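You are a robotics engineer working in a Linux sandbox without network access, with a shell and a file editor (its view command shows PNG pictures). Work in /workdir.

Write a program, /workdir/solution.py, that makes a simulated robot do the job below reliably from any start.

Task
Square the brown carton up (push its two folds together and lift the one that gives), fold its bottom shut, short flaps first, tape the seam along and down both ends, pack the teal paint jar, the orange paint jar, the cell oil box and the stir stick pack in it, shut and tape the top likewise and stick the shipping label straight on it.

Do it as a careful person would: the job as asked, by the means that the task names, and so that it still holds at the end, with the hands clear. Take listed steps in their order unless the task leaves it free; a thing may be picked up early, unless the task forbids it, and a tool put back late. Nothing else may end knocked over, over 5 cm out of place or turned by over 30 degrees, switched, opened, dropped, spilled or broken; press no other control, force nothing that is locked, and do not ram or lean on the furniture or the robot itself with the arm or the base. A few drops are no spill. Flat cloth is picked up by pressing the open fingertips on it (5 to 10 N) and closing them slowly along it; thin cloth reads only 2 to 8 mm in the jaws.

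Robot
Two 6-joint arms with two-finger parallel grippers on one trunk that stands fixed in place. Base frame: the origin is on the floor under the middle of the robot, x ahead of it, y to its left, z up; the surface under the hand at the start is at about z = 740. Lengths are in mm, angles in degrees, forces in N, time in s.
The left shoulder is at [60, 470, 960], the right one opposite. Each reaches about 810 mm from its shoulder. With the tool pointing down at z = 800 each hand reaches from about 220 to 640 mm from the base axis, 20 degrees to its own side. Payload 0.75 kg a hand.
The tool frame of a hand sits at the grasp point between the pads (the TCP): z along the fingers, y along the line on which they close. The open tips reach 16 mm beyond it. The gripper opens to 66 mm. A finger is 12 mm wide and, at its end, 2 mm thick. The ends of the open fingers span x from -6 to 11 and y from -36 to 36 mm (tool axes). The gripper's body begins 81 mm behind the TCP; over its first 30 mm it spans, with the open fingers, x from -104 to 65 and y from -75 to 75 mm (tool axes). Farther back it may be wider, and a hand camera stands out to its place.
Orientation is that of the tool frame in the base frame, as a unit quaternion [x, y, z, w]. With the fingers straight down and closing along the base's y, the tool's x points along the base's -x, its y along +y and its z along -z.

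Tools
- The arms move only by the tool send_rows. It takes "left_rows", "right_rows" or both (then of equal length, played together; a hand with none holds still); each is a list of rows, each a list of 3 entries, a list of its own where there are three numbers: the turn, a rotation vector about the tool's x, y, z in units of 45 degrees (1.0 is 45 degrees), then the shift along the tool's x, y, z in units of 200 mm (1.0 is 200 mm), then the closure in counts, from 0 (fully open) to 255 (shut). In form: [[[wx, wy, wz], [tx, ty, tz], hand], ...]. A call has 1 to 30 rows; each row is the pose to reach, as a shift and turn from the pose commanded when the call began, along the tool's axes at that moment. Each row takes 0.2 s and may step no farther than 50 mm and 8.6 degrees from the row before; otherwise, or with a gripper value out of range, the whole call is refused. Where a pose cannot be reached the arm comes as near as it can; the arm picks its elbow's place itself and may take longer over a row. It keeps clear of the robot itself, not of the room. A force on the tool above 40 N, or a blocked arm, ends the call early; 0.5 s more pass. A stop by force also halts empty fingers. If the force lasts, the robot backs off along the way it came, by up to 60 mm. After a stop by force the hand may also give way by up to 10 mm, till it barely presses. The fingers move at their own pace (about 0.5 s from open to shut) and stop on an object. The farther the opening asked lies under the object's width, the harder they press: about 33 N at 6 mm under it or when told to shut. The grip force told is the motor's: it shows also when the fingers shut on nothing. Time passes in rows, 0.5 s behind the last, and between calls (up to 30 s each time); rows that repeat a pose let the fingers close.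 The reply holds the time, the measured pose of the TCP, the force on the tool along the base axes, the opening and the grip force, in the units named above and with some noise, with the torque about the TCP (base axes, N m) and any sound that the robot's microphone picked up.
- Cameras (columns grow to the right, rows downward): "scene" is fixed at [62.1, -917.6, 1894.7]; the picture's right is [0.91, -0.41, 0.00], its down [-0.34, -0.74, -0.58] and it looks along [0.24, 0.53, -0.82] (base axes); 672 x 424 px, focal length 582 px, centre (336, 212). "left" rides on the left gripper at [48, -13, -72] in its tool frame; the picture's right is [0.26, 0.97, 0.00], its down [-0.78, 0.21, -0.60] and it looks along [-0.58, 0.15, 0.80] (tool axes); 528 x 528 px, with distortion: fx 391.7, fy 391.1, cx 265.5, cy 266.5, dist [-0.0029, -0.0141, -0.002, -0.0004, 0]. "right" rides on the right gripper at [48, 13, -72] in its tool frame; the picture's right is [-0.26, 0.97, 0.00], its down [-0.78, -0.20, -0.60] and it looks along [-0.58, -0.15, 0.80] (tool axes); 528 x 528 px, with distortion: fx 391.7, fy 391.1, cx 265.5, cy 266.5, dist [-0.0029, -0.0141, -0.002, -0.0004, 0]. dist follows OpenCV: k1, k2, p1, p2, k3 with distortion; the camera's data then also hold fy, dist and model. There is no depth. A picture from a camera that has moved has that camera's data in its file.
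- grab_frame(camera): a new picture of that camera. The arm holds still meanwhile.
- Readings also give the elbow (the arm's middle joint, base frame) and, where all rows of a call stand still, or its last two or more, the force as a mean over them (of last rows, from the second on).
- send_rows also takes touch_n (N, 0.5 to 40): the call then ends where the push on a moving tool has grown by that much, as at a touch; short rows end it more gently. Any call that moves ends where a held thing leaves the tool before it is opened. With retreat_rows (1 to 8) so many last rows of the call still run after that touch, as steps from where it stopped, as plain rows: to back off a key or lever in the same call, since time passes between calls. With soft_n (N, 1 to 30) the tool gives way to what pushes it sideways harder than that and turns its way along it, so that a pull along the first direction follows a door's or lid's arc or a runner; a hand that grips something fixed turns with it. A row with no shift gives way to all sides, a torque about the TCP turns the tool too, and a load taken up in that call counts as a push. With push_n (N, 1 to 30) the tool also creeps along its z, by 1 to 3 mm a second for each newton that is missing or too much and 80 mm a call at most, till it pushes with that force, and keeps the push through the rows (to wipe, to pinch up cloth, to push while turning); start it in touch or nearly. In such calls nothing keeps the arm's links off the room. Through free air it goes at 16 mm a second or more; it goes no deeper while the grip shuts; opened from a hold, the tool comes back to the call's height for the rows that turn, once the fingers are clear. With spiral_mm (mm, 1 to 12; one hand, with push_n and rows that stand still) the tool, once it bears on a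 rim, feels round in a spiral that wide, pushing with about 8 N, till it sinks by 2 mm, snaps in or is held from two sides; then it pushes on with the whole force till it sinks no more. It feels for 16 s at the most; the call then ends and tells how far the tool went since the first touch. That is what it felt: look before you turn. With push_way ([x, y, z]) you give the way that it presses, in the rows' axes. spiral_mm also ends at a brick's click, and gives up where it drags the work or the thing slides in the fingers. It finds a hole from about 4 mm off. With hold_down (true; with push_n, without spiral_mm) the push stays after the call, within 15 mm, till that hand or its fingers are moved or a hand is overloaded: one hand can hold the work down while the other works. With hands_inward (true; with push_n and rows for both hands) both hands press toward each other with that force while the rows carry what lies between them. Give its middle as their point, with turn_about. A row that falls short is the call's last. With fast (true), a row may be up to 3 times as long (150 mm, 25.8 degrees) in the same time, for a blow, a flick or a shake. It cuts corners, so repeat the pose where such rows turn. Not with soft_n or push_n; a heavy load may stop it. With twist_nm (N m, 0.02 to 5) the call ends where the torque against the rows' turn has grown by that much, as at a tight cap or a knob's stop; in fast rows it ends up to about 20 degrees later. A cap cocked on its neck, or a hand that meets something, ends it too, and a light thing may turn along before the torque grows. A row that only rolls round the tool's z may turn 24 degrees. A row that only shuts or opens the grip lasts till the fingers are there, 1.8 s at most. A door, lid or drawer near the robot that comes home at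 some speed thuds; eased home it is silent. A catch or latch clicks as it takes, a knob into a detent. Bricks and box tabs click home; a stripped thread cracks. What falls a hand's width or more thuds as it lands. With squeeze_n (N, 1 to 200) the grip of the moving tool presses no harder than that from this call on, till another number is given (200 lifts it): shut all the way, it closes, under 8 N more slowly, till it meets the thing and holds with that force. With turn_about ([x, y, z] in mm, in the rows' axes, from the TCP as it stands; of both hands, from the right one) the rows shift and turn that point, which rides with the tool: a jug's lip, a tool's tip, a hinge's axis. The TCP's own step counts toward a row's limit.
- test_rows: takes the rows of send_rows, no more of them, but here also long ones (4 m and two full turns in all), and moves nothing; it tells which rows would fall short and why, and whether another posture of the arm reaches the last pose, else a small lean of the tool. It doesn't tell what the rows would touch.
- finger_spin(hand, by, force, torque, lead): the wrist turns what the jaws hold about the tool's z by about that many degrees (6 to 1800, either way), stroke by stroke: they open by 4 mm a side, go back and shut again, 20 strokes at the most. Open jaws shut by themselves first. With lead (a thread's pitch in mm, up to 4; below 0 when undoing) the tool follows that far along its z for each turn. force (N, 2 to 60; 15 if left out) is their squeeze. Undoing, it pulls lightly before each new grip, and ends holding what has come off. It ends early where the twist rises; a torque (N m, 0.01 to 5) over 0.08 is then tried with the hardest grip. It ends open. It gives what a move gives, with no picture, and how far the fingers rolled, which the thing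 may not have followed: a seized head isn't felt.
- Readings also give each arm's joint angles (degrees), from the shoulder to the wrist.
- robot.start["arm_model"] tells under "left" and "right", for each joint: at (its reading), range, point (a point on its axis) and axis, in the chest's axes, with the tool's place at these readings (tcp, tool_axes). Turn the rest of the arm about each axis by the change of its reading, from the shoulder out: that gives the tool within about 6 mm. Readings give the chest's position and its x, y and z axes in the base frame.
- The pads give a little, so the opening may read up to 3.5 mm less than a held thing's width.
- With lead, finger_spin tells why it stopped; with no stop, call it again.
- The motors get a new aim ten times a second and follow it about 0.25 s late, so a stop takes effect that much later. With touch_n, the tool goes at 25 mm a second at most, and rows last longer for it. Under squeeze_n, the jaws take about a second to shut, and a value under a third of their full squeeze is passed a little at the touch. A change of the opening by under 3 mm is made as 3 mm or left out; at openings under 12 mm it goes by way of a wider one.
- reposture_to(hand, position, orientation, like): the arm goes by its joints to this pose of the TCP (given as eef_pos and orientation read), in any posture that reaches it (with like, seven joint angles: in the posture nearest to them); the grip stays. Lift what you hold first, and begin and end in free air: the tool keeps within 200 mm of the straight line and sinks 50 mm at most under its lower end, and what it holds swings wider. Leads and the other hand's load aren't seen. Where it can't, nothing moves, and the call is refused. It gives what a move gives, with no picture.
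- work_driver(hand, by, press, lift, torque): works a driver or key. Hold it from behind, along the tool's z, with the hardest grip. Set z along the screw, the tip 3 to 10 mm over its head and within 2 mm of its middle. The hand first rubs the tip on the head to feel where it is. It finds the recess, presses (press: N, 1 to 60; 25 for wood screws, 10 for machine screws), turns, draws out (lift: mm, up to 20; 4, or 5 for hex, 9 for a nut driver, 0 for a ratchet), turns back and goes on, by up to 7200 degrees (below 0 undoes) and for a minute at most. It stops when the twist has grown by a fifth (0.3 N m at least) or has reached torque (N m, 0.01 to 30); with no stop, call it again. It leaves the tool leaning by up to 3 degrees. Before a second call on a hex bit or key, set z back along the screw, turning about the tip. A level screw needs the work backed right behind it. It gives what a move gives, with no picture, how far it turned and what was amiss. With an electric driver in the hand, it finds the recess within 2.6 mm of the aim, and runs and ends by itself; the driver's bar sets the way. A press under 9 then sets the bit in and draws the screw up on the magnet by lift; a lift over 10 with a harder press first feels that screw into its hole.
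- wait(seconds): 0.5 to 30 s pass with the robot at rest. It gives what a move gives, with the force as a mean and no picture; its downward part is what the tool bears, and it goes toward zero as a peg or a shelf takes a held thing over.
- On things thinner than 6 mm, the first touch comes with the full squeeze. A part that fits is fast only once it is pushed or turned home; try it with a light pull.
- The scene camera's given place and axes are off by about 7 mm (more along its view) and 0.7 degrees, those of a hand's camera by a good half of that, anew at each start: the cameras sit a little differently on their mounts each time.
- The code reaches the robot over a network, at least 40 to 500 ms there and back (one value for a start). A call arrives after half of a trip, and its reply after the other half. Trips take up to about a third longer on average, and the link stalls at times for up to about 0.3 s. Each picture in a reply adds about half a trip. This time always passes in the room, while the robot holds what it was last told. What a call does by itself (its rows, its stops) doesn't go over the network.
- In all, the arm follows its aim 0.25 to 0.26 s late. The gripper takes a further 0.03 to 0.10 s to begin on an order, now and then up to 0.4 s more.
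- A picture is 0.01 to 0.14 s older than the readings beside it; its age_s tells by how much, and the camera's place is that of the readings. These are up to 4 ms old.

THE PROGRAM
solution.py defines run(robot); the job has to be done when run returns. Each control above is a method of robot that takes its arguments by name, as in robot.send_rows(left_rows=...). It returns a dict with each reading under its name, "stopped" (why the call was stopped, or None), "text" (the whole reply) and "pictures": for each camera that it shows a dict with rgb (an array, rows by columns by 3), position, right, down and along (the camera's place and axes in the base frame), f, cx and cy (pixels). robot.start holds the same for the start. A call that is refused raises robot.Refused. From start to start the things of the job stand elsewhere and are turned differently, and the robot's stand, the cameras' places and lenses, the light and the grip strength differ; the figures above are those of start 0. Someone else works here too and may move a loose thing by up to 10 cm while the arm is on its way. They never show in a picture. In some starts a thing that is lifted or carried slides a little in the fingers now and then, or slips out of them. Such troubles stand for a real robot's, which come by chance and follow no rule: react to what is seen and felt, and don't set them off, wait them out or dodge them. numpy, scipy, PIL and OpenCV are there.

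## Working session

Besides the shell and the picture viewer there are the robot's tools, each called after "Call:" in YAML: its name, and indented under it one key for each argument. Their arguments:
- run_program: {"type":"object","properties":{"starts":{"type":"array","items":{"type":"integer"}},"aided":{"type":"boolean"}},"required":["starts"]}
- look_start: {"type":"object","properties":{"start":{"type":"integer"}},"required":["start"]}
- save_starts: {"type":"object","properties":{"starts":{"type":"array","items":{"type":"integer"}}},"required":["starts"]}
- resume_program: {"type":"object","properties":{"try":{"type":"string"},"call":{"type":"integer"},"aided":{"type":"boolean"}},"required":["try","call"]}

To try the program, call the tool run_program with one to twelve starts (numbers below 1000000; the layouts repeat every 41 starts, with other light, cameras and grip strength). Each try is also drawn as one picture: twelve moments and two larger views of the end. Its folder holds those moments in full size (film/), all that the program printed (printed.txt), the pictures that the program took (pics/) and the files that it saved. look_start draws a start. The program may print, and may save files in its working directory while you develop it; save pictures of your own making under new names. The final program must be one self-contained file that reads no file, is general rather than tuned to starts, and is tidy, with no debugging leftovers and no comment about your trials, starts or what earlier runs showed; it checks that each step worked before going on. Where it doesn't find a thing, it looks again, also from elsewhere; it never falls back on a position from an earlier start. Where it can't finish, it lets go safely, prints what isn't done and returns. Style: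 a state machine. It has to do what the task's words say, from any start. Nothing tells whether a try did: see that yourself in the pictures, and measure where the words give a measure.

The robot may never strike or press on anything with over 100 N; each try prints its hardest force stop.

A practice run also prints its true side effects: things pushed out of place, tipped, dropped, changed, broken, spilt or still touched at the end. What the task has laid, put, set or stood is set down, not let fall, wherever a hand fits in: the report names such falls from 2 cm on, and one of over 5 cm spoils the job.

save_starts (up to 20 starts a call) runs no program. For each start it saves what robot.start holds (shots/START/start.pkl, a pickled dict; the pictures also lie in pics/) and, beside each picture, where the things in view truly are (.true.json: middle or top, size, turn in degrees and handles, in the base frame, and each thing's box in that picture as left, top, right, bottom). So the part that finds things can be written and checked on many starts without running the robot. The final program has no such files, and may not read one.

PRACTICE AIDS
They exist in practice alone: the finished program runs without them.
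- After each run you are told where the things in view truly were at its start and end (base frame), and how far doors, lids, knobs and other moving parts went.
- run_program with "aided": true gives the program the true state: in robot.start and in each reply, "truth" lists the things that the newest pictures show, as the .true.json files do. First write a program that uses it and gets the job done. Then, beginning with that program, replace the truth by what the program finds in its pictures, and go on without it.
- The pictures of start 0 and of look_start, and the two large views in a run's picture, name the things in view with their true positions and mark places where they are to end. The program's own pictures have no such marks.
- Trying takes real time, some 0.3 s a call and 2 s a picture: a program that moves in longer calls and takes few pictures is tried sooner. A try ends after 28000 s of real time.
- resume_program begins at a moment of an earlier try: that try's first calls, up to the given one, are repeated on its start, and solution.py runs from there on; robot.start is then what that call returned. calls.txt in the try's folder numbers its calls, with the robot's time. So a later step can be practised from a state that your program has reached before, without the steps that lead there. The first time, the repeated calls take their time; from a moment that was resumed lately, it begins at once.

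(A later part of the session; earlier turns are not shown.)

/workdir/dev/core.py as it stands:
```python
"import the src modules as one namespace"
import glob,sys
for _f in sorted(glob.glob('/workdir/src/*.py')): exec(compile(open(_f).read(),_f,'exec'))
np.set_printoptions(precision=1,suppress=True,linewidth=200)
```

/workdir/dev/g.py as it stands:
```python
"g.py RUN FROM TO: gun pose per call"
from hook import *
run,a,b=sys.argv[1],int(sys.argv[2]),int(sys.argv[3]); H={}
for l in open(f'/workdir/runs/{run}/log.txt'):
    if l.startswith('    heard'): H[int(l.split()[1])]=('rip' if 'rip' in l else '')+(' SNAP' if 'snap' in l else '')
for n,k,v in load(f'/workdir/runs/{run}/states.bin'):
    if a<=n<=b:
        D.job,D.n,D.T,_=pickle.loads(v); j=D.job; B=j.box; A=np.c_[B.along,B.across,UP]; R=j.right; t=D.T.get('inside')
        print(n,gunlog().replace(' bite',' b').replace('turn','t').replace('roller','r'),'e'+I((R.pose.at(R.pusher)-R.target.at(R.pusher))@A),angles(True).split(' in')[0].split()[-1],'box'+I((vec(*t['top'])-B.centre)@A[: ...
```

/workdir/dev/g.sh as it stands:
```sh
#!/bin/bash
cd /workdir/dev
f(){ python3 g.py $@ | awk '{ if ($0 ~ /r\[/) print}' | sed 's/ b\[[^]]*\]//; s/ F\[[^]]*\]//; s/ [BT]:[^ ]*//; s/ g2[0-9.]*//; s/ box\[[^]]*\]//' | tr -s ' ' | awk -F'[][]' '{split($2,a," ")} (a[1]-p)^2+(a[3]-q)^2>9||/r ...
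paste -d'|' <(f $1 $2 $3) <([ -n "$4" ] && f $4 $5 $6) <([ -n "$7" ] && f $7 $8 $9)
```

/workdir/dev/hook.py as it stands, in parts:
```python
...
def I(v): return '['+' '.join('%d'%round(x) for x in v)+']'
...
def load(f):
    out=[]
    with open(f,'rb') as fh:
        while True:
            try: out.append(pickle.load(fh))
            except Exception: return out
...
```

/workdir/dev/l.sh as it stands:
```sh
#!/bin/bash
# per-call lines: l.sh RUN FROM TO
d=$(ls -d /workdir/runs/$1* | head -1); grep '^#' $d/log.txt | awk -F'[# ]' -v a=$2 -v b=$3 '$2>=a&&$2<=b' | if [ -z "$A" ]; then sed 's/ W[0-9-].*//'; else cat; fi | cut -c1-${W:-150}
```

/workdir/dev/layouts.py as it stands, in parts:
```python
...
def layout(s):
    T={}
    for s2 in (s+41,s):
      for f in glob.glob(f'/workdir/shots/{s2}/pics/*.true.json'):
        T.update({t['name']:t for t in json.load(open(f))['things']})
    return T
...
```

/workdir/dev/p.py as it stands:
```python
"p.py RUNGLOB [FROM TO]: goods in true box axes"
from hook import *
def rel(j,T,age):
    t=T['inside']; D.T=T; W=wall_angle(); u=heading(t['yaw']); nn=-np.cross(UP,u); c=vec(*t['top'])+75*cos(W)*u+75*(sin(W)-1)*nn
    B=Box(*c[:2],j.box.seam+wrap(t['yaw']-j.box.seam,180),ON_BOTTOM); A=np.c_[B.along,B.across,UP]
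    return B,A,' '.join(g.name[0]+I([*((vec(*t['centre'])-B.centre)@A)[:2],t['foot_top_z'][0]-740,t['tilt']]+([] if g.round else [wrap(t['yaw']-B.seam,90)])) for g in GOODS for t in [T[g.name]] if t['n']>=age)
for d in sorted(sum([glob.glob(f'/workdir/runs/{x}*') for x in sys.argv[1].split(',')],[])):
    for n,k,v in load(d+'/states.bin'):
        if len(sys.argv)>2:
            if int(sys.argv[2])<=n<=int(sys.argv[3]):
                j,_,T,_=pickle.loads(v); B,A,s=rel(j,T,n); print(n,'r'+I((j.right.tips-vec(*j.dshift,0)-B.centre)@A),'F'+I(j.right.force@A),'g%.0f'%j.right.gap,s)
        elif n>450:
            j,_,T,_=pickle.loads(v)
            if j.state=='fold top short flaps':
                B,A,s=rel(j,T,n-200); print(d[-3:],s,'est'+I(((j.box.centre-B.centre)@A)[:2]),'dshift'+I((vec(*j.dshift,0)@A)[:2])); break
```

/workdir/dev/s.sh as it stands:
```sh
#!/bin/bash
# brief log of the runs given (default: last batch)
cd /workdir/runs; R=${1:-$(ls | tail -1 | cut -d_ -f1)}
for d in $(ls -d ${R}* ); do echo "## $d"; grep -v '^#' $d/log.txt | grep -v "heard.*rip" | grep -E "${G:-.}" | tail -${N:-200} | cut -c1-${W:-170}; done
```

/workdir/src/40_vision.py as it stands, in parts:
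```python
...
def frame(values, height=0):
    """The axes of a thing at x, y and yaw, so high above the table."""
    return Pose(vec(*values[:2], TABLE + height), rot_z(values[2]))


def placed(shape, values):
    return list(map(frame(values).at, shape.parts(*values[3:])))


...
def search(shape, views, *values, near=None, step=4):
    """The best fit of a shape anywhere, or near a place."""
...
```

```bash
cd /workdir/dev; python3 p.py 122_start109 562 569; for s in 82 86; do n=$(G='== fold top s' ./s.sh 122_start$s | sed -n '2s/.*@//p'); python3 p.py 122_start$s $((n-6)) $n; done
```

```text
562 r[-33 29 110] F[5 6 -1] g39 c[4 -25 46 8 0] s[-36 -5 192 14 1]
563 r[-47 43 7] F[0 1 2] g39 c[4 -25 46 8 0] s[-49 10 83 15 2]
564 r[-47 44 -45] F[1 1 3] g39 c[4 -26 46 8 0] s[-50 11 31 15 1]
565 r[-46 47 -53] F[0 1 9] g39 c[4 -28 44 8 1] s[-48 14 23 15 0]
566 r[-46 51 -62] F[0 3 13] g39 c[-6 -27 35 21 10] s[-48 17 13 14 -1]
567 r[-47 51 -61] F[-4 1 18] g48 c[-16 -14 19 44 18] s[-49 19 8 1 0]
568 r[-45 43 -40] F[-1 1 -6] g49 c[-17 -15 18 46 17] s[-49 19 8 1 0]
569 r[-33 30 111] F[1 2 -4] g49 c[-17 -15 18 46 17] s[-49 19 8 1 0]
656 r[-45 44 8] F[1 1 3] g39 t[11 43 3 6] c[8 -32 46 5 -2] s[-45 13 93 14 0]
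657 r[-45 44 -44] F[1 1 3] g39 t[11 43 3 6] c[8 -32 46 5 -2] s[-45 13 41 14 0]
658 r[-46 46 -55] F[1 2 7] g39 t[11 43 3 5] c[8 -31 45 6 -3] s[-45 13 30 14 -1]
659 r[-45 47 -63] F[0 2 10] g39 t[11 43 3 5] c[2 -32 38 20 3] s[-43 16 21 13 -1]
660 r[-46 48 -63] F[-2 0 13] g48 t[15 43 3 6] c[-1 -29 35 23 10] s[-45 15 8 0 -1]
661 r[-45 42 -40] F[-1 0 -6] g49 t[15 42 3 6] c[-7 -34 44 5 20] s[-45 15 8 0 -1]
662 r[-32 29 111] F[0 1 -5] g49 t[15 42 3 6] c[-7 -34 44 5 20] s[-45 15 8 0 -1]
582 r[-46 41 8] F[1 1 4] g39 t[13 46 2 5] o[9 -30 3 5] c[5 -35 46 5 -1] s[-47 12 94 14 1]
583 r[-46 42 -45] F[1 0 2] g39 t[13 46 2 5] o[9 -30 3 5] c[5 -35 46 5 -1] s[-47 12 41 14 1]
584 r[-46 42 -56] F[1 1 4] g39 t[13 46 2 5] o[9 -30 3 5] c[5 -35 46 5 -1] s[-48 12 31 14 1]
585 r[-46 47 -64] F[0 1 7] g39 t[13 46 2 5] o[3 -46 3 0] c[2 -34 41 13 1] s[-47 18 21 13 0]
586 r[-47 48 -64] F[0 2 7] g50 t[13 46 2 5] o[2 -48 3 0] c[4 -35 40 14 1] s[-48 19 7 0 -1]
587 r[-46 43 -41] F[0 2 -6] g50 t[13 46 2 5] o[2 -48 3 0] c[2 -38 45 0 0] s[-48 18 7 0 0]
588 r[-33 30 111] F[1 2 -5] g50 t[13 46 2 5] o[2 -48 3 0] c[2 -38 45 0 0] s[-48 18 7 0 0]
```

```bash
cd /workdir/dev; G='== turn|loc|con' ./s.sh 122_start92 | sed -n '/== turn/,$p' | head -8 | cut -c1-130; A=1 ./l.sh 122_start92 345 366 | cut -c1-120; ls ../runs/122_start92/pics | grep -E "^(3[5-7])[0-9].*png" | tr '\n' ' '; python3 -c "
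import json; S=json.load(open('sites.json')); print(S[10])"
```

```text
== turn over @337
  loc #343 carton q73,59,71,73 [348 -106 144 -1 87 86] d[-1 2 -1] W88 B:92,95,90,90
  con #348 carton q66 [346 -113 148 2 87 86] d[-3 -5 3] 
== turn over @376
  loc #381 carton q16,16,14,16,46,44,73,12,16 [355 -217 96 -5 93 94] d[-1 2 -1] W88 B:-,92,-,90 T:0,1,0,0
  loc #394 carton q69,58,65,69 [355 -121 128 -3 86 92] d[-1 2 0] W88 B:90,-,-,- T:-1,0,0,0
  loc #407 carton q69,62,65,69 [355 -121 127 -3 86 92]  W88 B:90,-,-,- T:-1,0,0,0
  loc #420 carton q70,57,65,70 [354 -121 128 -3 86 92]  W88 B:90,-,-,- T:-1,0,0,0
#345 r [465 -188 935] e[0 2 3] F[-10 -5 -2] g44 W88 B:92,95,90,90
#349 l [230 -21 863] e[-1 1 1] F[0 -1 4] g44 r [464 -189 865] e[-1 1 2] F[2 1 3] g44 W88 B:92,95,90,90
#350 l [231 -22 862] e[0 0 -1] F[0 -1 4] g44 r [465 -190 862] e[0 1 -1] F[-5 -3 1] g44 W88 B:92,95,90,90
#351 l [243 -32 864] e[-1 -1 1] F[-4 8 3] g44 r [453 -183 861] e[1 -2 -1] F[16 5 -2] g43 W88 B:92,95,90,90
#352 l [243 -33 864] e[-1 -2 1] F[-11 15 1] g43 r [453 -183 862] e[1 -2 -1] F[16 -2 -3] g43 W88 B:92,95,90,90
#353 l [244 -32 874] e[0 -1 -2] F[-7 2 -5] g43 r [454 -182 876] e[2 -1 0] F[14 -4 -5] g43 W88 B:92,95,90,90
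#354 l [284 -53 874] e[-2 -1 -2] F[-10 18 0] g42 r [413 -275 874] e[0 -1 -3] F[14 -7 -3] g42 W88 B:92,95,90,90
#355 l [338 -94 867] e[-1 0 -3] F[-8 22 -2] g42 r [360 -347 867] e[-1 -1 -2] F[8 -11 -4] g42 W88 B:92,95,90,90
#356 l [339 -96 858] e[0 1 1] F[5 2 -1] g43 r [360 -344 856] e[-1 -1 -1] F[0 -11 4] g43 W88 B:92,95,90,90
#357 l [340 -107 849] e[0 1 -1] F[0 7 5] g44 r [360 -332 849] e[0 -1 -2] F[-4 -8 4] g44 W88 B:92,95,90,90
#358 l [340 -112 892] e[0 1 -3] F[0 11 -4] g44 r [359 -328 893] e[-1 -1 -2] F[5 -12 -7] g44 W88 B:92,95,90,90
#359 l [343 -112 895] e[2 1 0] F[0 9 -6] g44 r [359 -328 899] e[0 -1 4] F[3 -11 4] g44 W88 B:92,94,90,90
#360 l [342 -112 894] e[1 1 -1] F[-2 12 -6] g44 r [364 -328 908] e[5 -1 13] F[10 -12 15] g44 W88 B:92,94,90,90
#361 l [343 -112 896] e[2 1 1] F[3 5 -6] g44 r [360 -329 899] e[0 -1 4] F[2 -10 -1] g44 W88 B:91,93,90,90
#364 l [339 -107 830] e[0 0 0] F[2 -3 -4] g44 r [366 -328 856] e[0 0 0] F[1 -1 1] g44 W88 B:91,93,90,- T:0,1,0,-
#365 l [339 -107 830] e[1 0 0] F[2 -3 -4] g56 W88 B:91,93,90,- T:0,2,0,-
#366 r [366 -328 856] e[0 0 0] F[1 -1 0] g56 W88 B:91,93,90,- T:0,2,0,-
368_left.png 371_right.png 372_scene.png 374_left.png 376_right.png 378_left.png {'s': 10, 'e': 220.0, 'l': 387.0, 'flat': [377.48813880715306, -172.08807677719466, -103.0], 'board': [379.45857777635126, 166.94700085563323, -93.0], 'label': [546.0, 94.0, -15.0]}
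```

```bash
cd /workdir/dev; cat layouts.py | head -20; cat > t2.py <<'EOF'
from hook import *
import layouts,re
G={}
for s in range(41):
    t=layouts.layout(s).get('red tape gun')
    if t: G[s]=[*t['handles'][0][:2],t['yaw']]
for d in glob.glob('/workdir/runs/1[012]*/L07[0-9]_right.pkl'):
    s=int(re.search(r'start(\d+)',d)[1])%41
    if s not in G:
        for t in pickle.load(open(d,'rb'))['truth']:
            if t['name']=='red tape gun': G[s]=[*t['handles'][0][:2],t['yaw']]
json.dump(G,open('guns.json','w'))
print(' '.join(f"{s}:{I(frame(g).at((131,26,0))[:2])}" for s,g in sorted(G.items())),[s for s in range(41) if s not in G])
EOF
python3 t2.py; cat ../src/68_room.py
```

```text
import json,glob,sys,cv2
sys.path.insert(0,'/workdir/dev')
from kin import *
def layout(s):
    T={}
    for s2 in (s+41,s):
      for f in glob.glob(f'/workdir/shots/{s2}/pics/*.true.json'):
        T.update({t['name']:t for t in json.load(open(f))['things']})
    return T
if __name__=='__main__':
  from mont import mont
  ims=[]; k=.19
  px=lambda p:(int((500-p[1])*k),int((760-p[0])*k))
  for s in range(41):
    T=layout(s); im=np.full((int(760*k),int(1300*k),3),255,np.uint8)
    def rect(c,sz,yaw,col): cv2.fillPoly(im,[np.array([px(V(c[0],c[1],0)+Rz(yaw)@V(i*sz[0]/2,j*sz[1]/2,0)) for i,j in((1,1),(1,-1),(-1,-1),(-1,1))])],col)
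    for n,col in (('order board',(170,210,230)),('label feeder',(120,120,120)),('teal paint jar',(140,140,0)),('orange paint jar',(0,140,255)),('cell oil box',(140,0,140)),('stir stick pack',(0,220,240)),('red tape gun',(0,0,255))):
        if n in T: rect(T[n]['centre'],T[n]['size'],T[n]['yaw'],col)
    if 'brown carton inside' in T:
        t=T['brown carton inside']; y=t['yaw']; c=V(*t['top'])+Rz(y)@V(75,44.5,0); rect(c,(360,251),y,(60,110,160))
0:[502 -667] 1:[507 -642] 2:[482 -701] 4:[516 -546] 7:[492 -580] 10:[461 -486] 13:[509 -559] 17:[482 -629] 22:[487 -609] 24:[485 -718] 27:[472 -730] 33:[480 -673] 34:[497 -712] 38:[524 -596] [3, 5, 6, 8, 9, 11, 12, 14, 15, 16, 18, 19, 20, 21, 23, 25, 26, 28, 29, 30, 31, 32, 35, 36, 37, 39, 40]

# ---------------------------------------------------------------- making room

def sliding(arm, track):
    """The options to run the fingertips along points, at slopes that grip."""
    az = azimuth(np.mean(track, axis=0) - arm.shoulder)
    points = [track[0] + 100 * UP, *track, track[-1] + 100 * UP]
    return [[tips_at(point, aim(az, dip, roll)) for point in points]
            for dip, roll in ((88, 0), (79, 0), (49, 90), (49, -90))]


def track_of(local, old, new):
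    """The way of a point on a thing that goes from old values to new ones."""
    return [frame(values).at(local) for values in np.linspace(old, new, 5)]


def slide(job, tracks, force=19):
    """Press fingertips on a loose thing and take it along, {arm: points}."""
    rig = job.rig
    ways = {}
    for arm, track in tracks.items():
        arm.grip = SHUT
        ways[arm] = job.enter(arm, *sliding(arm, track), enough=8)

    def all_go(part, drag=None, **options):
        push = {arm: force * (drag * heading(azimuth(track[-1] - track[0])) - UP)
                for arm, track in tracks.items() if drag is not None}
        rig.move(**{arm.name: part(way) for arm, way in ways.items()},
                 push=push, **options)

    all_go(lambda way: way[1].raised(12), mm=20)
    rig.settle(*ways, within=3)
    all_go(lambda way: way[1], 0, mm=6, relax=False)
    all_go(lambda way: way[1], .2, relax=False)
    all_go(lambda way: way[2:-1], .42, mm=12, relax=False)
    all_go(lambda way: way[-2], 0, relax=False)
    all_go(lambda way: way[-1], mm=20)


def shift(job, local, old, new):
    """Slide a thing with the hand that reaches, or else a part of the way.
    Returns its new values."""
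    track = track_of(local, old, new)
    margins = {arm: ease(arm, *sliding(arm, track)[:2]) for arm in job.rig.arms}
    idle, arm = sorted(margins, key=margins.get)
    if margins[arm] < 5 and norm((new - old)[:2]) > 30:
        return shift(job, local, old, old + .7 * (new - old))
    job.park(idle)
    slide(job, {arm: track})
    return new


def slide_box(job, place):
    """Slide the shut carton to a place; to turn it, with a hand on each long
    flap and no farther right than they both reach."""
    old, new = (vec(*box.centre[:2], box.seam) for box in (job.box, place))
    height = place.top - TABLE
    turning = abs(new[2] - old[2]) > 5
    if turning:
        new[1] = max(new[1], STAND_Y + 40)
    if turning and old[1] > STAND_Y:
        slide(job, {job.left: track_of((80, -22, height), old, new),
                    job.right: track_of((-80, 22, height), old, new)}, 13)
    else:
        new = shift(job, (0, 0, height), old, vec(*new[:2], old[2]))
    job.stands(Box(*new, place.top))


def move_board(job, goal, local):
    """Slide the order board to a place, by a point on it."""
    for _ in range(5):
        board = job.seen[BOARD.name]
        if norm(goal - board[:2]) < 16:
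            return
        guess = shift(job, (*local[:2], BOARD_TOP), board, vec(*goal, *board[2:]))
        job.park(job.right)
        job.locate(BOARD, guess, job.left)
    raise Trouble("the order board does not follow the fingers")


def clear_space(job):
    """Slide the order board out of the way of the work. It stays straight if
    it is taken at its centre of weight, which lies toward the jars."""
    board = job.seen[BOARD.name]
    jars = np.mean([frame(job.seen[good.name]).p for good in GOODS if good.round], 0)
    move_board(job, vec(board[0], max(board[1], STAND_Y + 380)),
               16 * unit(frame(board).local(jars)))
    for good in GOODS:
        job.seen[good.name][:2] += (job.seen[BOARD.name] - board)[:2]


def surroundings(job):
    """Points on the rims of what the flat carton has to keep clear of."""
    def rim(shape, middle, length, width):
        corners = cuboid(length, width, 0, 0)[[0, 2, 6, 4, 0]] + (*middle, 0)
        return frame(job.seen[shape.name]).at(
            np.vstack(np.linspace(corners[:-1], corners[1:], 8)))

    return np.vstack([rim(LABEL, (15, 0), 144, 118), rim(BOARD, (0, 0), 200, 200),
                      rim(GUN, (93, 17), 350, 180),
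                      np.linspace((200, -600, 0), (200, 100, 0), 30)])


def two_tracks(job, old, new):
    """The ways of both hands' fingertips that turn the flat carton, with the
    left hand as far from the goods as it reaches."""
    left, right = job.rig.arms
    points = [vec(s, w, FLAT_TOP) for s in range(-150, 151, 30)
              for w in range(-90, 91, 30)]
    for point in sorted(points, key=lambda p: np.max(track_of(p, old, new), 0)[1]):
        track = track_of(point, old, new)
        if ease(left, *sliding(left, track)) > 7:
            other = point - 170 * unit(point * (1, 1, 0) - (1, 0, 0))
            return {left: track, right: track_of(other, old, new)}
    return None


def bring_flat(job):
    """Slide the flat carton to where both hands can open it."""
    left, right = job.rig.arms
    home = vec(job.spot[0], STAND_Y - 5, -90)
    places = [home + (dx, dy, 0) for dx in range(-15, 150, 15)
              for dy in range(-150, 60, 15)]
    things = surroundings(job)

    def overlap(values):
        outside = np.abs(frame(values).local(things)[:, :2]) - FLAT_HALF
        return max(0, 8 - outside.max(1).min())

    def cost(new):
        return norm((new - home) * (1, 1, 4)) + 3 * sum(
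            map(overlap, np.linspace(flat, new, 5)[1:]))

    for _ in range(8):
        flat = job.find_again(FLAT, left, right, distance=480)
        flat[2] = home[2] + wrap(flat[2] - home[2])
        off = flat - home
        if (abs(off[2]) < 18 and off[0] < 70 and overlap(flat) < 6
                and ease(left, *blocking_ways(left, flat)) > 10):
            return
        new, turned = (min([vec(x, y, yaw) for x, y, _ in places], key=cost)
                       for yaw in (flat[2], flat[2] - np.clip(off[2], -45, 45)))
        tracks = abs(off[2]) > 5 and two_tracks(job, flat, turned)
        if tracks:
            new = turned
        else:
            job.park(left)
            tracks = {right: track_of((0, 0, FLAT_TOP), flat, new)}
        slide(job, tracks)
        job.seen[FLAT.name] = new
    raise Trouble("the flat carton cannot be brought within reach")


def restore_board(job):
    """Slide the order board back, after the carton if that is in its way."""
    home, box = job.board_home, job.box
    board = job.find_again(BOARD, job.left)
    if norm((board - home)[:2]) < 25:
        return
    overlap = box.centre[1] + 150 - placed(BOARD, home)[0][:, 1].min()
    if overlap > 10:
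        carton = vec(*box.centre[:2], box.seam)
        shift(job, (0, 0, box.top - TABLE), carton, carton - (0, overlap, 0))
        job.stands(Box(carton[0], carton[1] - overlap, box.seam, box.top))
    move_board(job, home[:2], (0, 0))
```

```bash
cd /workdir/dev; cat > t2.py <<'EOF'
from hook import *
S=json.load(open('sites.json')); G=json.load(open('guns.json'))
for s in sorted(S,key=lambda s:-np.vstack(placed(FLAT,s['flat']))[:,1].min())[:16]:
    g=G.get(str(s['s'])); print(s['s'],'flat',I(s['flat']),'ymin %d'%np.vstack(placed(FLAT,s['flat']))[:,1].min(),'board',I(s['board'][:2]),'label',I(s['label'][:2]),'edge',s['e'],g and (I(g),I(frame(g).at((131,26,0))[:2])))
EOF
python3 t2.py
```

```text
7 flat [397 -163 -87] ymin -346 board [384 209] label [576 122] edge 196.0 ('[358 -578 -12]', '[492 -580]')
36 flat [449 -147 -55] ymin -364 board [365 213] label [580 149] edge 208.0 None
10 flat [377 -172 -103] ymin -373 board [379 167] label [546 94] edge 220.0 ('[337 -537 11]', '[461 -486]')
32 flat [456 -191 -84] ymin -380 board [387 114] label [580 117] edge 226.0 None
15 flat [366 -200 -90] ymin -381 board [377 133] label [570 107] edge 232.0 None
28 flat [464 -199 -88] ymin -382 board [425 146] label [621 131] edge 217.0 None
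11 flat [378 -205 -94] ymin -390 board [365 123] label [554 53] edge 223.0 None
33 flat [511 -270 1] ymin -398 board [364 95] label [578 -34] edge 223.0 ('[370 -748 23]', '[480 -673]')
29 flat [436 -204 -79] ymin -402 board [416 127] label [583 100] edge 277.0 None
6 flat [389 -220 -75] ymin -423 board [369 174] label [546 136] edge 226.0 None
16 flat [482 -226 -79] ymin -424 board [419 113] label [603 58] edge 184.0 None
21 flat [365 -223 -71] ymin -432 board [351 156] label [565 13] edge 226.0 None
35 flat [365 -255 -96] ymin -445 board [353 187] label [534 11] edge 235.0 None
40 flat [373 -235 -70] ymin -445 board [381 101] label [562 58] edge 235.0 None
14 flat [404 -262 -87] ymin -445 board [376 82] label [565 31] edge 163.0 None
1 flat [381 -266 -88] ymin -449 board [377 92] label [580 50] edge 214.0 ('[375 -659 -4]', '[507 -642]')
```

```bash
cd /workdir/dev; G='== tape top|loc|con|TROU' ./s.sh 122_start84 | sed -n '/== tape top/,$p' | head -7 | cut -c1-130; ./g.sh 122_start82 308 346; G='loc #35|con #30' ./s.sh 122_start82;  A=1 ./l.sh 122_start84 135 142 | cut -c1-100; A=1 ./l.sh 122_start84 161 167 | cut -c1-100; grep -h "con #" ../runs/122*/log.txt ../runs/119*/log.txt | awk '{q=$0; sub(/.* q/,"",q); if (q+0<45) print}' | cut -c1-80
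```

```text
== tape top @763
  loc #770 carton q65,65,68,62 [349 -118 140 -2 66 63]  W88 B:89,89,-,- T:89,96,52,47
  loc #773 tape g q86 [347 -731 363] d[-2 3 0] 
  con #775 tape g q70 [347 -732 362] d[-2 2 -1] 
  con #789 carton q68
! TROUBLE 789 tape top: the carton seems to have moved ['74:154', '74:127', '65:139', '65:112']
== tape top @799
308 r[-163 -5 50] e90 t[-0.9 0.7] e[1 -1 -2] ||
310 r[-130 -3 -70] e93 t[-0.7 -0.1] e[2 -1 -4] ||
312 r[-120 -2 -70] e93 t[-0.9 0.9] e[-4 0 -1] ||
314 r[-118 0 -49] e92 t[-0.2 6.8] e[-2 -1 -2] rip||
315 r[-118 -3 -31] e92 t[-1.2 6.7] e[-3 -1 -2] rip||
316 r[-116 -1 -14] e92 t[-0.8 6.6] e[-1 0 -1] rip||
317 r[-120 -3 -13] e92 t[-1. 2.2] e[1 0 0] ||
318 r[-117 -1 3] e87 t[-1.1 1.7] e[2 2 0] ||
319 r[-110 -4 13] e81 t[-1.3 1.1] e[1 -1 -1] ||
320 r[-100 -4 14] e76 t[-1.1 1.2] e[2 -1 1] ||
321 r[-99 -6 11] e74 t[-1.8 0.7] e[0 -1 5] rip||
322 r[-83 -7 10] e70 t[-1.6 1. ] e[-1 -3 5] rip||
323 r[-67 -3 10] e64 t[-1.1 2.9] e[-9 -1 3] rip||
328 r[-35 -2 10] e64 t[-2. 3.2] e[-6 3 3] rip||
329 r[1 -3 10] e63 t[-2.1 3.4] e[-5 2 3] rip||
330 r[38 -4 10] e61 t[-2.3 3.4] e[-2 1 2] rip||
331 r[72 -1 10] e60 t[-1.9 3. ] e[-2 2 3] rip||
332 r[95 -3 10] e57 t[-2.1 3.1] e[-2 0 2] rip||
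333 r[107 -3 12] e56 t[-2. 0.2] e[8 1 0] ||
334 r[121 0 13] e51 t[-2.3 0.6] e[4 4 1] ||
335 r[129 -2 1] e49 t[-2.5 0.2] e[4 2 1] ||
336 r[123 -7 -15] e45 t[-2.8 0.3] e[1 -1 -1] ||
338 r[121 2 -18] e43 t[-1. -5.9] e[5 2 -3] rip||
339 r[121 1 -34] e42 t[-1.1 -5.8] e[5 0 -2] rip||
340 r[120 2 -48] e41 t[-0.5 -5.6] e[5 0 -1] rip||
341 r[121 1 -65] e42 t[-0.6 -5.9] e[5 0 0] ||
342 r[123 1 -63] e52 t[-1.2 -5.8] e[7 2 4] SNAP||
343 r[-45 -2 59] e73 t[-0.7 -4.2] e[3 -1 -4] ||
345 r[-215 65 104] e113 t[-0.3 -0.1] e[2 -1 -4] ||
346 r[-591 -312 -90] e21 t[-0.7 -1. ] e[0 -1 -2] ||
## 122_start82
  con #302 carton q79 [350 -121 139 -3 50 52] d[2 0 -1] 
  loc #356 carton q68,68,73,73 [349 -105 140 -3 68 64] d[0 2 0] W91 B:96,94,90,90
#137 l [327 -44 744] e[0 0 2] F[-4 7 3] g0 r [360 -421 749] e[-1 1 0] F[-2 0 4] g0 W2
#138 l [328 -45 743] e[0 -1 1] F[-5 8 4] g0 r [362 -423 748] e[1 -1 0] F[-6 0 3] g0 W2
#139 l [328 -44 742] e[0 0 0] F[0 -2 3] g0 r [363 -424 748] e[2 -2 -1] F[2 -1 0] g0 W2
#140 l [332 -53 742] e[2 3 -1] F[-6 11 3] g0 r [361 -411 750] e[1 -2 1] F[6 -2 -4] g0 W2
#141 l [317 -68 747] e[-12 -11 4] F[-3 4 0] g0 r [357 -397 750] e[-4 12 2] F[7 -1 -6] g0 W2
#142 l [310 -74 749] e[-19 -17 6] F[1 0 0] g0 r [353 -389 760] e[-8 20 1] F[5 0 -7] g0 W2
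#162 l [306 -65 744] e[-1 0 1] F[-5 7 3] g0 r [380 -437 748] e[-2 1 0] F[-1 0 4] g0 W2
#163 l [308 -68 745] e[2 -3 2] F[-2 3 3] g0 r [383 -438 748] e[0 0 0] F[-8 0 4] g0 W2
#164 l [306 -64 741] e[0 1 -1] F[0 -1 2] g0 W2
#165 l [310 -75 740] e[1 3 -2] F[-6 12 3] g0 r [381 -428 750] e[1 -3 1] F[7 -3 -5] g0 W2
#166 l [310 -75 741] e[1 3 -2] F[-3 15 3] g0 r [381 -427 750] e[1 -2 1] F[7 -12 0] g0 W2
#167 l [298 -90 747] e[-11 -12 4] F[-3 6 1] g0 r [372 -402 760] e[-8 23 2] F[7 0 -6] g0 W2
  con #898 label q40 [573 -36 -11] d[1 0 0] 
  con #877 label q38 [561 -1 -21] d[2 0 0] 
  con #808 label q43 [605 102 -1] d[-1 0 0] 
  con #159 opened q40
```

```bash
cd /workdir && wc -l src/*.py && cat src/00_head.py src/50_model.py src/65_job.py
```

```text
  135 src/00_head.py
  184 src/10_arm.py
  181 src/20_rig.py
   73 src/25_route.py
  224 src/30_calib.py
  215 src/40_vision.py
  114 src/50_model.py
  169 src/65_job.py
  166 src/68_room.py
  143 src/70_erect.py
  185 src/72_flaps.py
  166 src/74_tape.py
  182 src/76_pack.py
  111 src/78_label.py
   76 src/90_main.py
 2324 total
"""Erect, fill, tape and label a carton with two soft arms.

Lengths are in mm, angles in degrees, forces in N, all in the base frame.
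"""
from collections import Counter, namedtuple
from contextlib import suppress
from functools import lru_cache, partial
from itertools import product

import cv2
import numpy as np
from scipy import sparse
from scipy.spatial.transform import Rotation

TABLE = 740.0


class Trouble(Exception):
    """A step did not work out."""


def require(ok, otherwise):
    if not ok:
        raise Trouble(otherwise)


# ---------------------------------------------------------------- geometry

def vec(*values):
    return np.array(values, float)


UP = vec(0, 0, 1)
norm = np.linalg.norm


def unit(v):
    return np.asarray(v, float) / norm(v)


def sin(angle):
    return np.sin(np.radians(angle))


def cos(angle):
    return np.cos(np.radians(angle))


def wrap(angle, period=360):
    return (angle + period / 2) % period - period / 2


def heading(angle):
    return vec(cos(angle), sin(angle), 0)


def azimuth(v):
    return np.degrees(np.arctan2(v[1], v[0]))


def rot_x(a):
    return np.array([[1, 0, 0], [0, cos(a), -sin(a)], [0, sin(a), cos(a)]])


def rot_y(a):
    return np.array([[cos(a), 0, sin(a)], [0, 1, 0], [-sin(a), 0, cos(a)]])


def rot_z(a):
    return np.array([[cos(a), -sin(a), 0], [sin(a), cos(a), 0], [0, 0, 1]])


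def turn(rotation_vector):
    return Rotation.from_rotvec(rotation_vector, degrees=True).as_matrix()


def rotvec(matrix):
    return Rotation.from_matrix(matrix).as_rotvec(degrees=True)


def aim(az, dip, roll=0):
    """Tool axes for fingers that point toward az and dip below the level.

    At roll 0 the jaws close level and the camera hangs below the fingers.
    """
    return rot_z(az) @ rot_y(dip - 90) @ np.diag([-1., 1, -1]) @ rot_z(roll)


class Pose(namedtuple("Pose", "p R")):
    """A place p and axes R."""

    def at(self, local):
        return self.p + np.asarray(local, float) @ self.R.T

    def local(self, point):
        return (point - self.p) @ self.R

    def shifted(self, shift):
        return Pose(self.p + shift, self.R)

    def raised(self, height):
        return self.shifted(UP * height)

    def backed(self, distance):
        return self.shifted(-distance * self.R[:, 2])

    def turned(self, rotation, pivot):
        return Pose(pivot + rotation @ (self.p - pivot), rotation @ self.R)

    def then(self, other):
        return Pose(self.at(other.p), self.R @ other.R)

    def inverse(self):
        return Pose(-self.p @ self.R, self.R.T)

    def apart(self, other):
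        return norm(other.p - self.p), norm(rotvec(self.R.T @ other.R))

    def toward(self, other, share):
        return Pose(self.p + share * (other.p - self.p),
                    self.R @ turn(share * rotvec(self.R.T @ other.R)))


class Block(namedtuple("Block", "pose half")):
    """A cuboid, by its middle and its half sizes."""

    def clearance(self, points):
        return (np.abs(self.pose.local(points)) - self.half).max(-1).min()


def tips_at(point, axes):
    """The tool pose that has the middle of the fingertips at a point."""
    return Pose(point - 16 * axes[:, 2], axes)


# ---------------------------------------------------------------- the carton

LONG, SHORT, WALL, FLAP, CARD = 210.0, 150.0, 101.0, 75.0, 3.5
HALF_LONG, HALF_SHORT = LONG / 2 + CARD, SHORT / 2 + CARD
SEAM = 140          # the seam's azimuth in which the gun can run along it
STAND_Y = -220      # as far right as the left hand can work
RELAY = 208         # where, along the seam, goods pass from hand to hand
NEAR, FAR = RIGHT, LEFT = -1, 1


class Box:
    """The standing carton. s runs along its seam toward the robot's left, n
    across it away from the robot, and h up from the top of its shut flaps."""

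    def __init__(self, x, y, seam, top):
        self.seam, self.top = seam, top
        self.centre = vec(x, y, top)
        self.along, self.across = heading(seam), heading(seam - 90)
        self.block = Block(frame((x, y, seam)),
                           vec(HALF_LONG, HALF_SHORT, top - TABLE))

    def at(self, s, n, h):
        return self.centre + s * self.along + n * self.across + h * UP

    def aim(self, off_seam, dip, roll=0):
        return aim(self.seam + off_seam, dip, roll)

    def on_short(self, end, angle, radius, n=0.0):
        """A point just outside the short flap that is folded by an angle."""
        inward = radius * sin(angle) - 5 * cos(angle)
        return self.at(end * (LONG / 2 + 2 - inward), n,
                       radius * cos(angle) + 4 * sin(angle) - 5)

    def on_long(self, side, angle, radius, s=0.0):
        inward = radius * sin(angle) - 5 * cos(angle)
        return self.at(s, side * (SHORT / 2 + 2 - inward),
                       radius * cos(angle) + 2 * sin(angle) - 2)


ON_FLAPS, ON_BOTTOM = TABLE + 178.8, TABLE + 106.5      # heights of its top


# A good's size is its length, its width in the jaws and its height. The jaws
# take it so far ahead of its middle and bring it to a place in the carton (s, n,
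# height over the table) that is out of the short flaps' way. facing and dip
# tell how the hand fits in there.
Good = namedtuple("Good", "name colour size round ahead place facing dip")
GOODS = (
    Good("teal paint jar", TEAL, (54, 54, 42), True, 0, (17, 42, 10), -90, 68),
    Good("orange paint jar", ORANGE, (54, 54, 42), True, 0, (16, -26, 10), 90, 68),
    Good("cell oil box", PURPLE, (75, 40, 36), False, 0, (10, -31, 50), 90, 68),
    Good("stir stick pack", YELLOW, (105, 40, 26), False, 30, (-41, 41, 22), -90, 68))


def cuboid(length, width, low, high):
    return np.array(list(product((-length / 2, length / 2),
                                 (-width / 2, width / 2), (low, high))))


def drum(diameter, low, high):
    return np.array([diameter / 2 * heading(angle) + z * UP
                     for angle in range(0, 360, 15) for z in (low, high)])


def good_shape(good, foot):
    length, width, height = good.size
    parts = ([drum(50, 0, 31), drum(width, 31, height)] if good.round
             else [cuboid(length, width, 0, height)])
    return Shape(good.name, good.colour, 1 if good.round else 180,
                 lambda: [part + foot * UP for part in parts])


def lying_tube(skew):
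    rise = SHORT * vec(cos(skew), 0, sin(skew))
    return [np.vstack([base, base + rise]) - (SHORT / 2, 0, 0)
            for base in (cuboid(LONG + 3 + 4 * sin(skew), WALL, 0, 6),
                         cuboid(LONG - 5 + 12 * sin(skew), WALL + 2 * FLAP, 0, 6))]


def standing_tube(top, left, right):
    """The carton with its upper short flaps at two angles. Its values are its
    skew and the angles of the long flaps."""
    def flap(az, half, width, angle, hinge):
        plate = cuboid(CARD, width, 0, FLAP) @ rot_y(-angle).T
        return (plate + (half + CARD / 2, 0, top - TABLE - hinge)) @ rot_z(az).T

    def parts(skew, near, far):
        return [part + np.outer(part[:, 1], (sin(skew), cos(skew) - 1, 0))
                for part in (
                    cuboid(2 * HALF_LONG, 2 * HALF_SHORT, 1, top - TABLE - 5),
                    flap(90, SHORT / 2, LONG, near, 3),
                    flap(-90, SHORT / 2, LONG, far, 3),
                    flap(0, LONG / 2, SHORT - 4, left, 7),
                    flap(180, LONG / 2, SHORT - 4, right, 7))]

    return Shape("carton", BROWN, 180, parts)


ALL_UP, SHORTS_DOWN = (0, 0, 0, 0), (0, 0, 88, 88)
SPRUNG, ALL_DOWN = (45, 45, 88, 88), (88, 88, 90, 90)

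FLAT_HALF = vec((LONG + SHORT) / 2, WALL / 2 + FLAP)
BOARD_TOP, FLAT_TOP, HANDLE_HEIGHT, LABEL_HEIGHT = 8, 12, 37, 75
FLAT = Shape("flat carton", BROWN, 180, lambda: lying_tube(2))
LYING = Shape("opened carton", BROWN, 360, lying_tube)
BOARD = Shape("order board", BROWN, 180,
              lambda longer: [cuboid(195 + longer, 195 - longer, 0, BOARD_TOP)])
LABEL = Shape("label", WHITE, 180,
              lambda: [cuboid(114, 76, LABEL_HEIGHT - .5, LABEL_HEIGHT)])
STUCK = Shape("label on the carton", WHITE, 180,
              lambda: [cuboid(114, 76, 106, 106.5)])
GUN = Shape("tape gun", RED, 360, lambda: [cuboid(128, 18, 23, 51) + (3, 0, 0),
                                           drum(72, 62, 63) + (126, 27, 0)])


# ---------------------------------------------------------------- the job

OVERVIEW = {"left": (48, 70), "right": (-18, 18, 48)}
SURE = .42          # the quality from which on a fit counts
Taken = namedtuple("Taken", "above grasp gap")


def check_grip(arm, name, width):
    require(width / 3 < arm.gap < width + 8, f"the {name} is not held")


class Job:
    """What is known of the work, and the moves that all steps share."""

    def __init__(self, robot):
        self.rig = Rig(robot)
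        self.left, self.right = self.rig.arms
        self.seen = {}              # each thing's last values, by its name
        self.heaps = []
        self.spot = None            # where the carton is shut and taped
        self.box = None
        self.flaps = ALL_UP
        self.taken = {}             # where each hand took what it holds
        self.doubted = np.zeros(2)  # where a thing was last missed
        self.board_home = None

    def swing(self, arm, posture):
        for stop in route(arm, posture, self.heaps):
            self.rig.swing(**{arm.name: stop})

    def enter(self, arm, *options, enough=15):
        """Swing to the start of the best of some lists of poses; return it."""
        poses, posture = choose(arm, options, enough)
        self.swing(arm, posture)
        return poses

    def park(self, *arms):
        for arm in arms:
            if np.abs(arm.goal - PARK).max() > 1:
                self.swing(arm, PARK)

    def grasp(self, arm, above, **options):
        """Shut the hand, which has come down from the posture above."""
        self.rig.grip(arm, SHUT, **options)
        self.taken[arm] = Taken(above, arm.target, arm.gap)

    def put_back(self, arm):
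        """Return what a hand holds to where it was taken."""
        above, grasp, _ = self.taken[arm]
        self.swing(arm, above)
        self.rig.go(arm, grasp.raised(55), mm=15)
        arm.carry()
        self.rig.go(arm, grasp, mm=8)
        del self.taken[arm]
        self.rig.grip(arm, OPEN, squeeze_n=200)
        self.rig.go(arm, arm.forward(above), mm=20)

    def watch(self, arm, point, distance, *azimuths):
        """Take a picture with the point a little above the fingertips."""
        def facing(axes):
            camera = Pose(np.zeros(3), axes).then(arm.mount)
            sight = camera.R @ unit((0, -.22, 1))
            return [Pose(point - distance * sight - camera.p, axes)]

        arm.grip = OPEN
        self.enter(arm, *[facing(aim(az, dip))
                          for az in azimuths or [azimuth(point - arm.shoulder)]
                          for dip in (80, 70, 60, 50, 90)])
        return self.rig.look(arm)

    def overview(self, *arms):
        """Pictures of the table from high up, and from the scene camera."""
        views = []
        for arm in arms:
            arm.grip = OPEN
            for waist in OVERVIEW[arm.name]:
                self.swing(arm, vec(waist, -17, 90, 0, 106, 0))
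                views.append(self.rig.look(arm))
            self.park(arm)
        return views + [self.rig.look()]

    def locate(self, shape, guess, *arms, distance=430, others=()):
        """Find a thing near a guess or near others, and failing that anywhere."""
        middle = np.vstack(placed(shape, guess)).mean(0)
        arms = list(filter(None, arms))
        views = [self.watch(arm, middle, distance) for arm in arms]
        views.append(self.rig.look())
        found = best_of(fit(shape, start, views) for start in (guess, *others))
        if found.quality < .6:
            found = best_of([found, search(shape, views, *guess[3:], near=guess)])
        if found.quality < SURE:
            found = search(shape, self.overview(*arms), *guess[3:])
        require(found.quality >= SURE, f"the {shape.name} is not to be seen")
        values = self.seen[shape.name] = found.values
        values[2] = guess[2] + wrap(values[2] - guess[2], shape.period)
        return values

    def find_again(self, shape, *arms, **options):
        return self.locate(shape, self.seen[shape.name], *arms, **options)

    def confirm(self, shape, *arms, within=12):
        """Make sure, without moving, that a thing is still where it was. A
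        doubt that a proper look has already cleared does not count again."""
        values = self.seen[shape.name]
        found = fit(shape, values, [self.rig.look(arm) for arm in arms], 20, 99)
        if found.quality > .3 and norm((found.values - values)[:2]) < within:
            return found.values
        if norm(values[:2] - self.doubted) < 5:
            return values
        self.doubted = values[:2].copy()
        raise Trouble(f"the {shape.name} seems to have moved")

    def stands(self, box):
        self.box = box
        self.heaps = [(box.at(0, 0, FLAP * cos(min(self.flaps))), 135)]
        return box

    def find_box(self, *arms):
        """Look at the standing carton and return its long flaps' angles. While
        they are up it may be askew; it is then taken as it will stand when
        squared up from its far wall."""
        box = self.box
        place = *box.centre[:2], box.seam, 0
        folded = self.flaps in (SPRUNG, ALL_DOWN)
        x, y, seam, skew, *flaps = self.locate(
            standing_tube(box.top, *self.flaps[2:]), place + self.flaps[:2],
            *arms or self.rig.arms,
            others=[place + (angle, angle) for angle in (45, 65, 88) if folded])
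        centre = vec(x, y, 0)
        if folded:
            self.flaps = ALL_DOWN if min(flaps) > 75 else SPRUNG
        elif self.flaps == ALL_UP:
            centre -= rot_z(seam) @ vec(sin(skew), cos(skew) - 1, 0) * SHORT / 2
        self.stands(Box(*centre[:2], seam, box.top))
        return flaps

    def confirm_box(self, *arms):
        self.confirm(standing_tube(self.box.top, *self.flaps[2:]), *arms, None)


def survey(job):
    """Find all things, and choose where to work."""
    views = job.overview(job.left, job.right)

    def find(shape, *values, near=None):
        found = search(shape, views, *values, near=near)
        for arm, y in ((job.right, -600), (job.right, -250), (job.left, 50)):
            if found.quality < SURE:
                views.append(job.watch(arm, vec(470, y, TABLE), 430))
                job.park(arm)
                found = search(shape, views, *values, near=near)
        require(found.quality >= SURE, f"the {shape.name} is not to be seen")
        job.seen[shape.name] = found.values
        return found.values

    goods = [find(good_shape(good, BOARD_TOP)) for good in GOODS]
    job.board_home = find(BOARD, 0, near=(*np.median(goods, axis=0)[:2], goods[3][2]))
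    label, flat = find(LABEL), find(FLAT)
    find(GUN)
    label[2] = wrap(label[2], 180)
    feeder = frame(label).shifted(15 * heading(label[2]))
    for arm in job.rig.arms:
        arm.obstacles = [PLATFORM, Block(feeder, vec(72, 59, LABEL_HEIGHT))]
    if slits(views, flat, 30) > slits(views, flat, -30):
        flat[2] -= 180
    job.spot = vec(np.clip(table_edge(views) + 122, 350, 415),
                   np.clip(label[1], -140, -120), TABLE)
```

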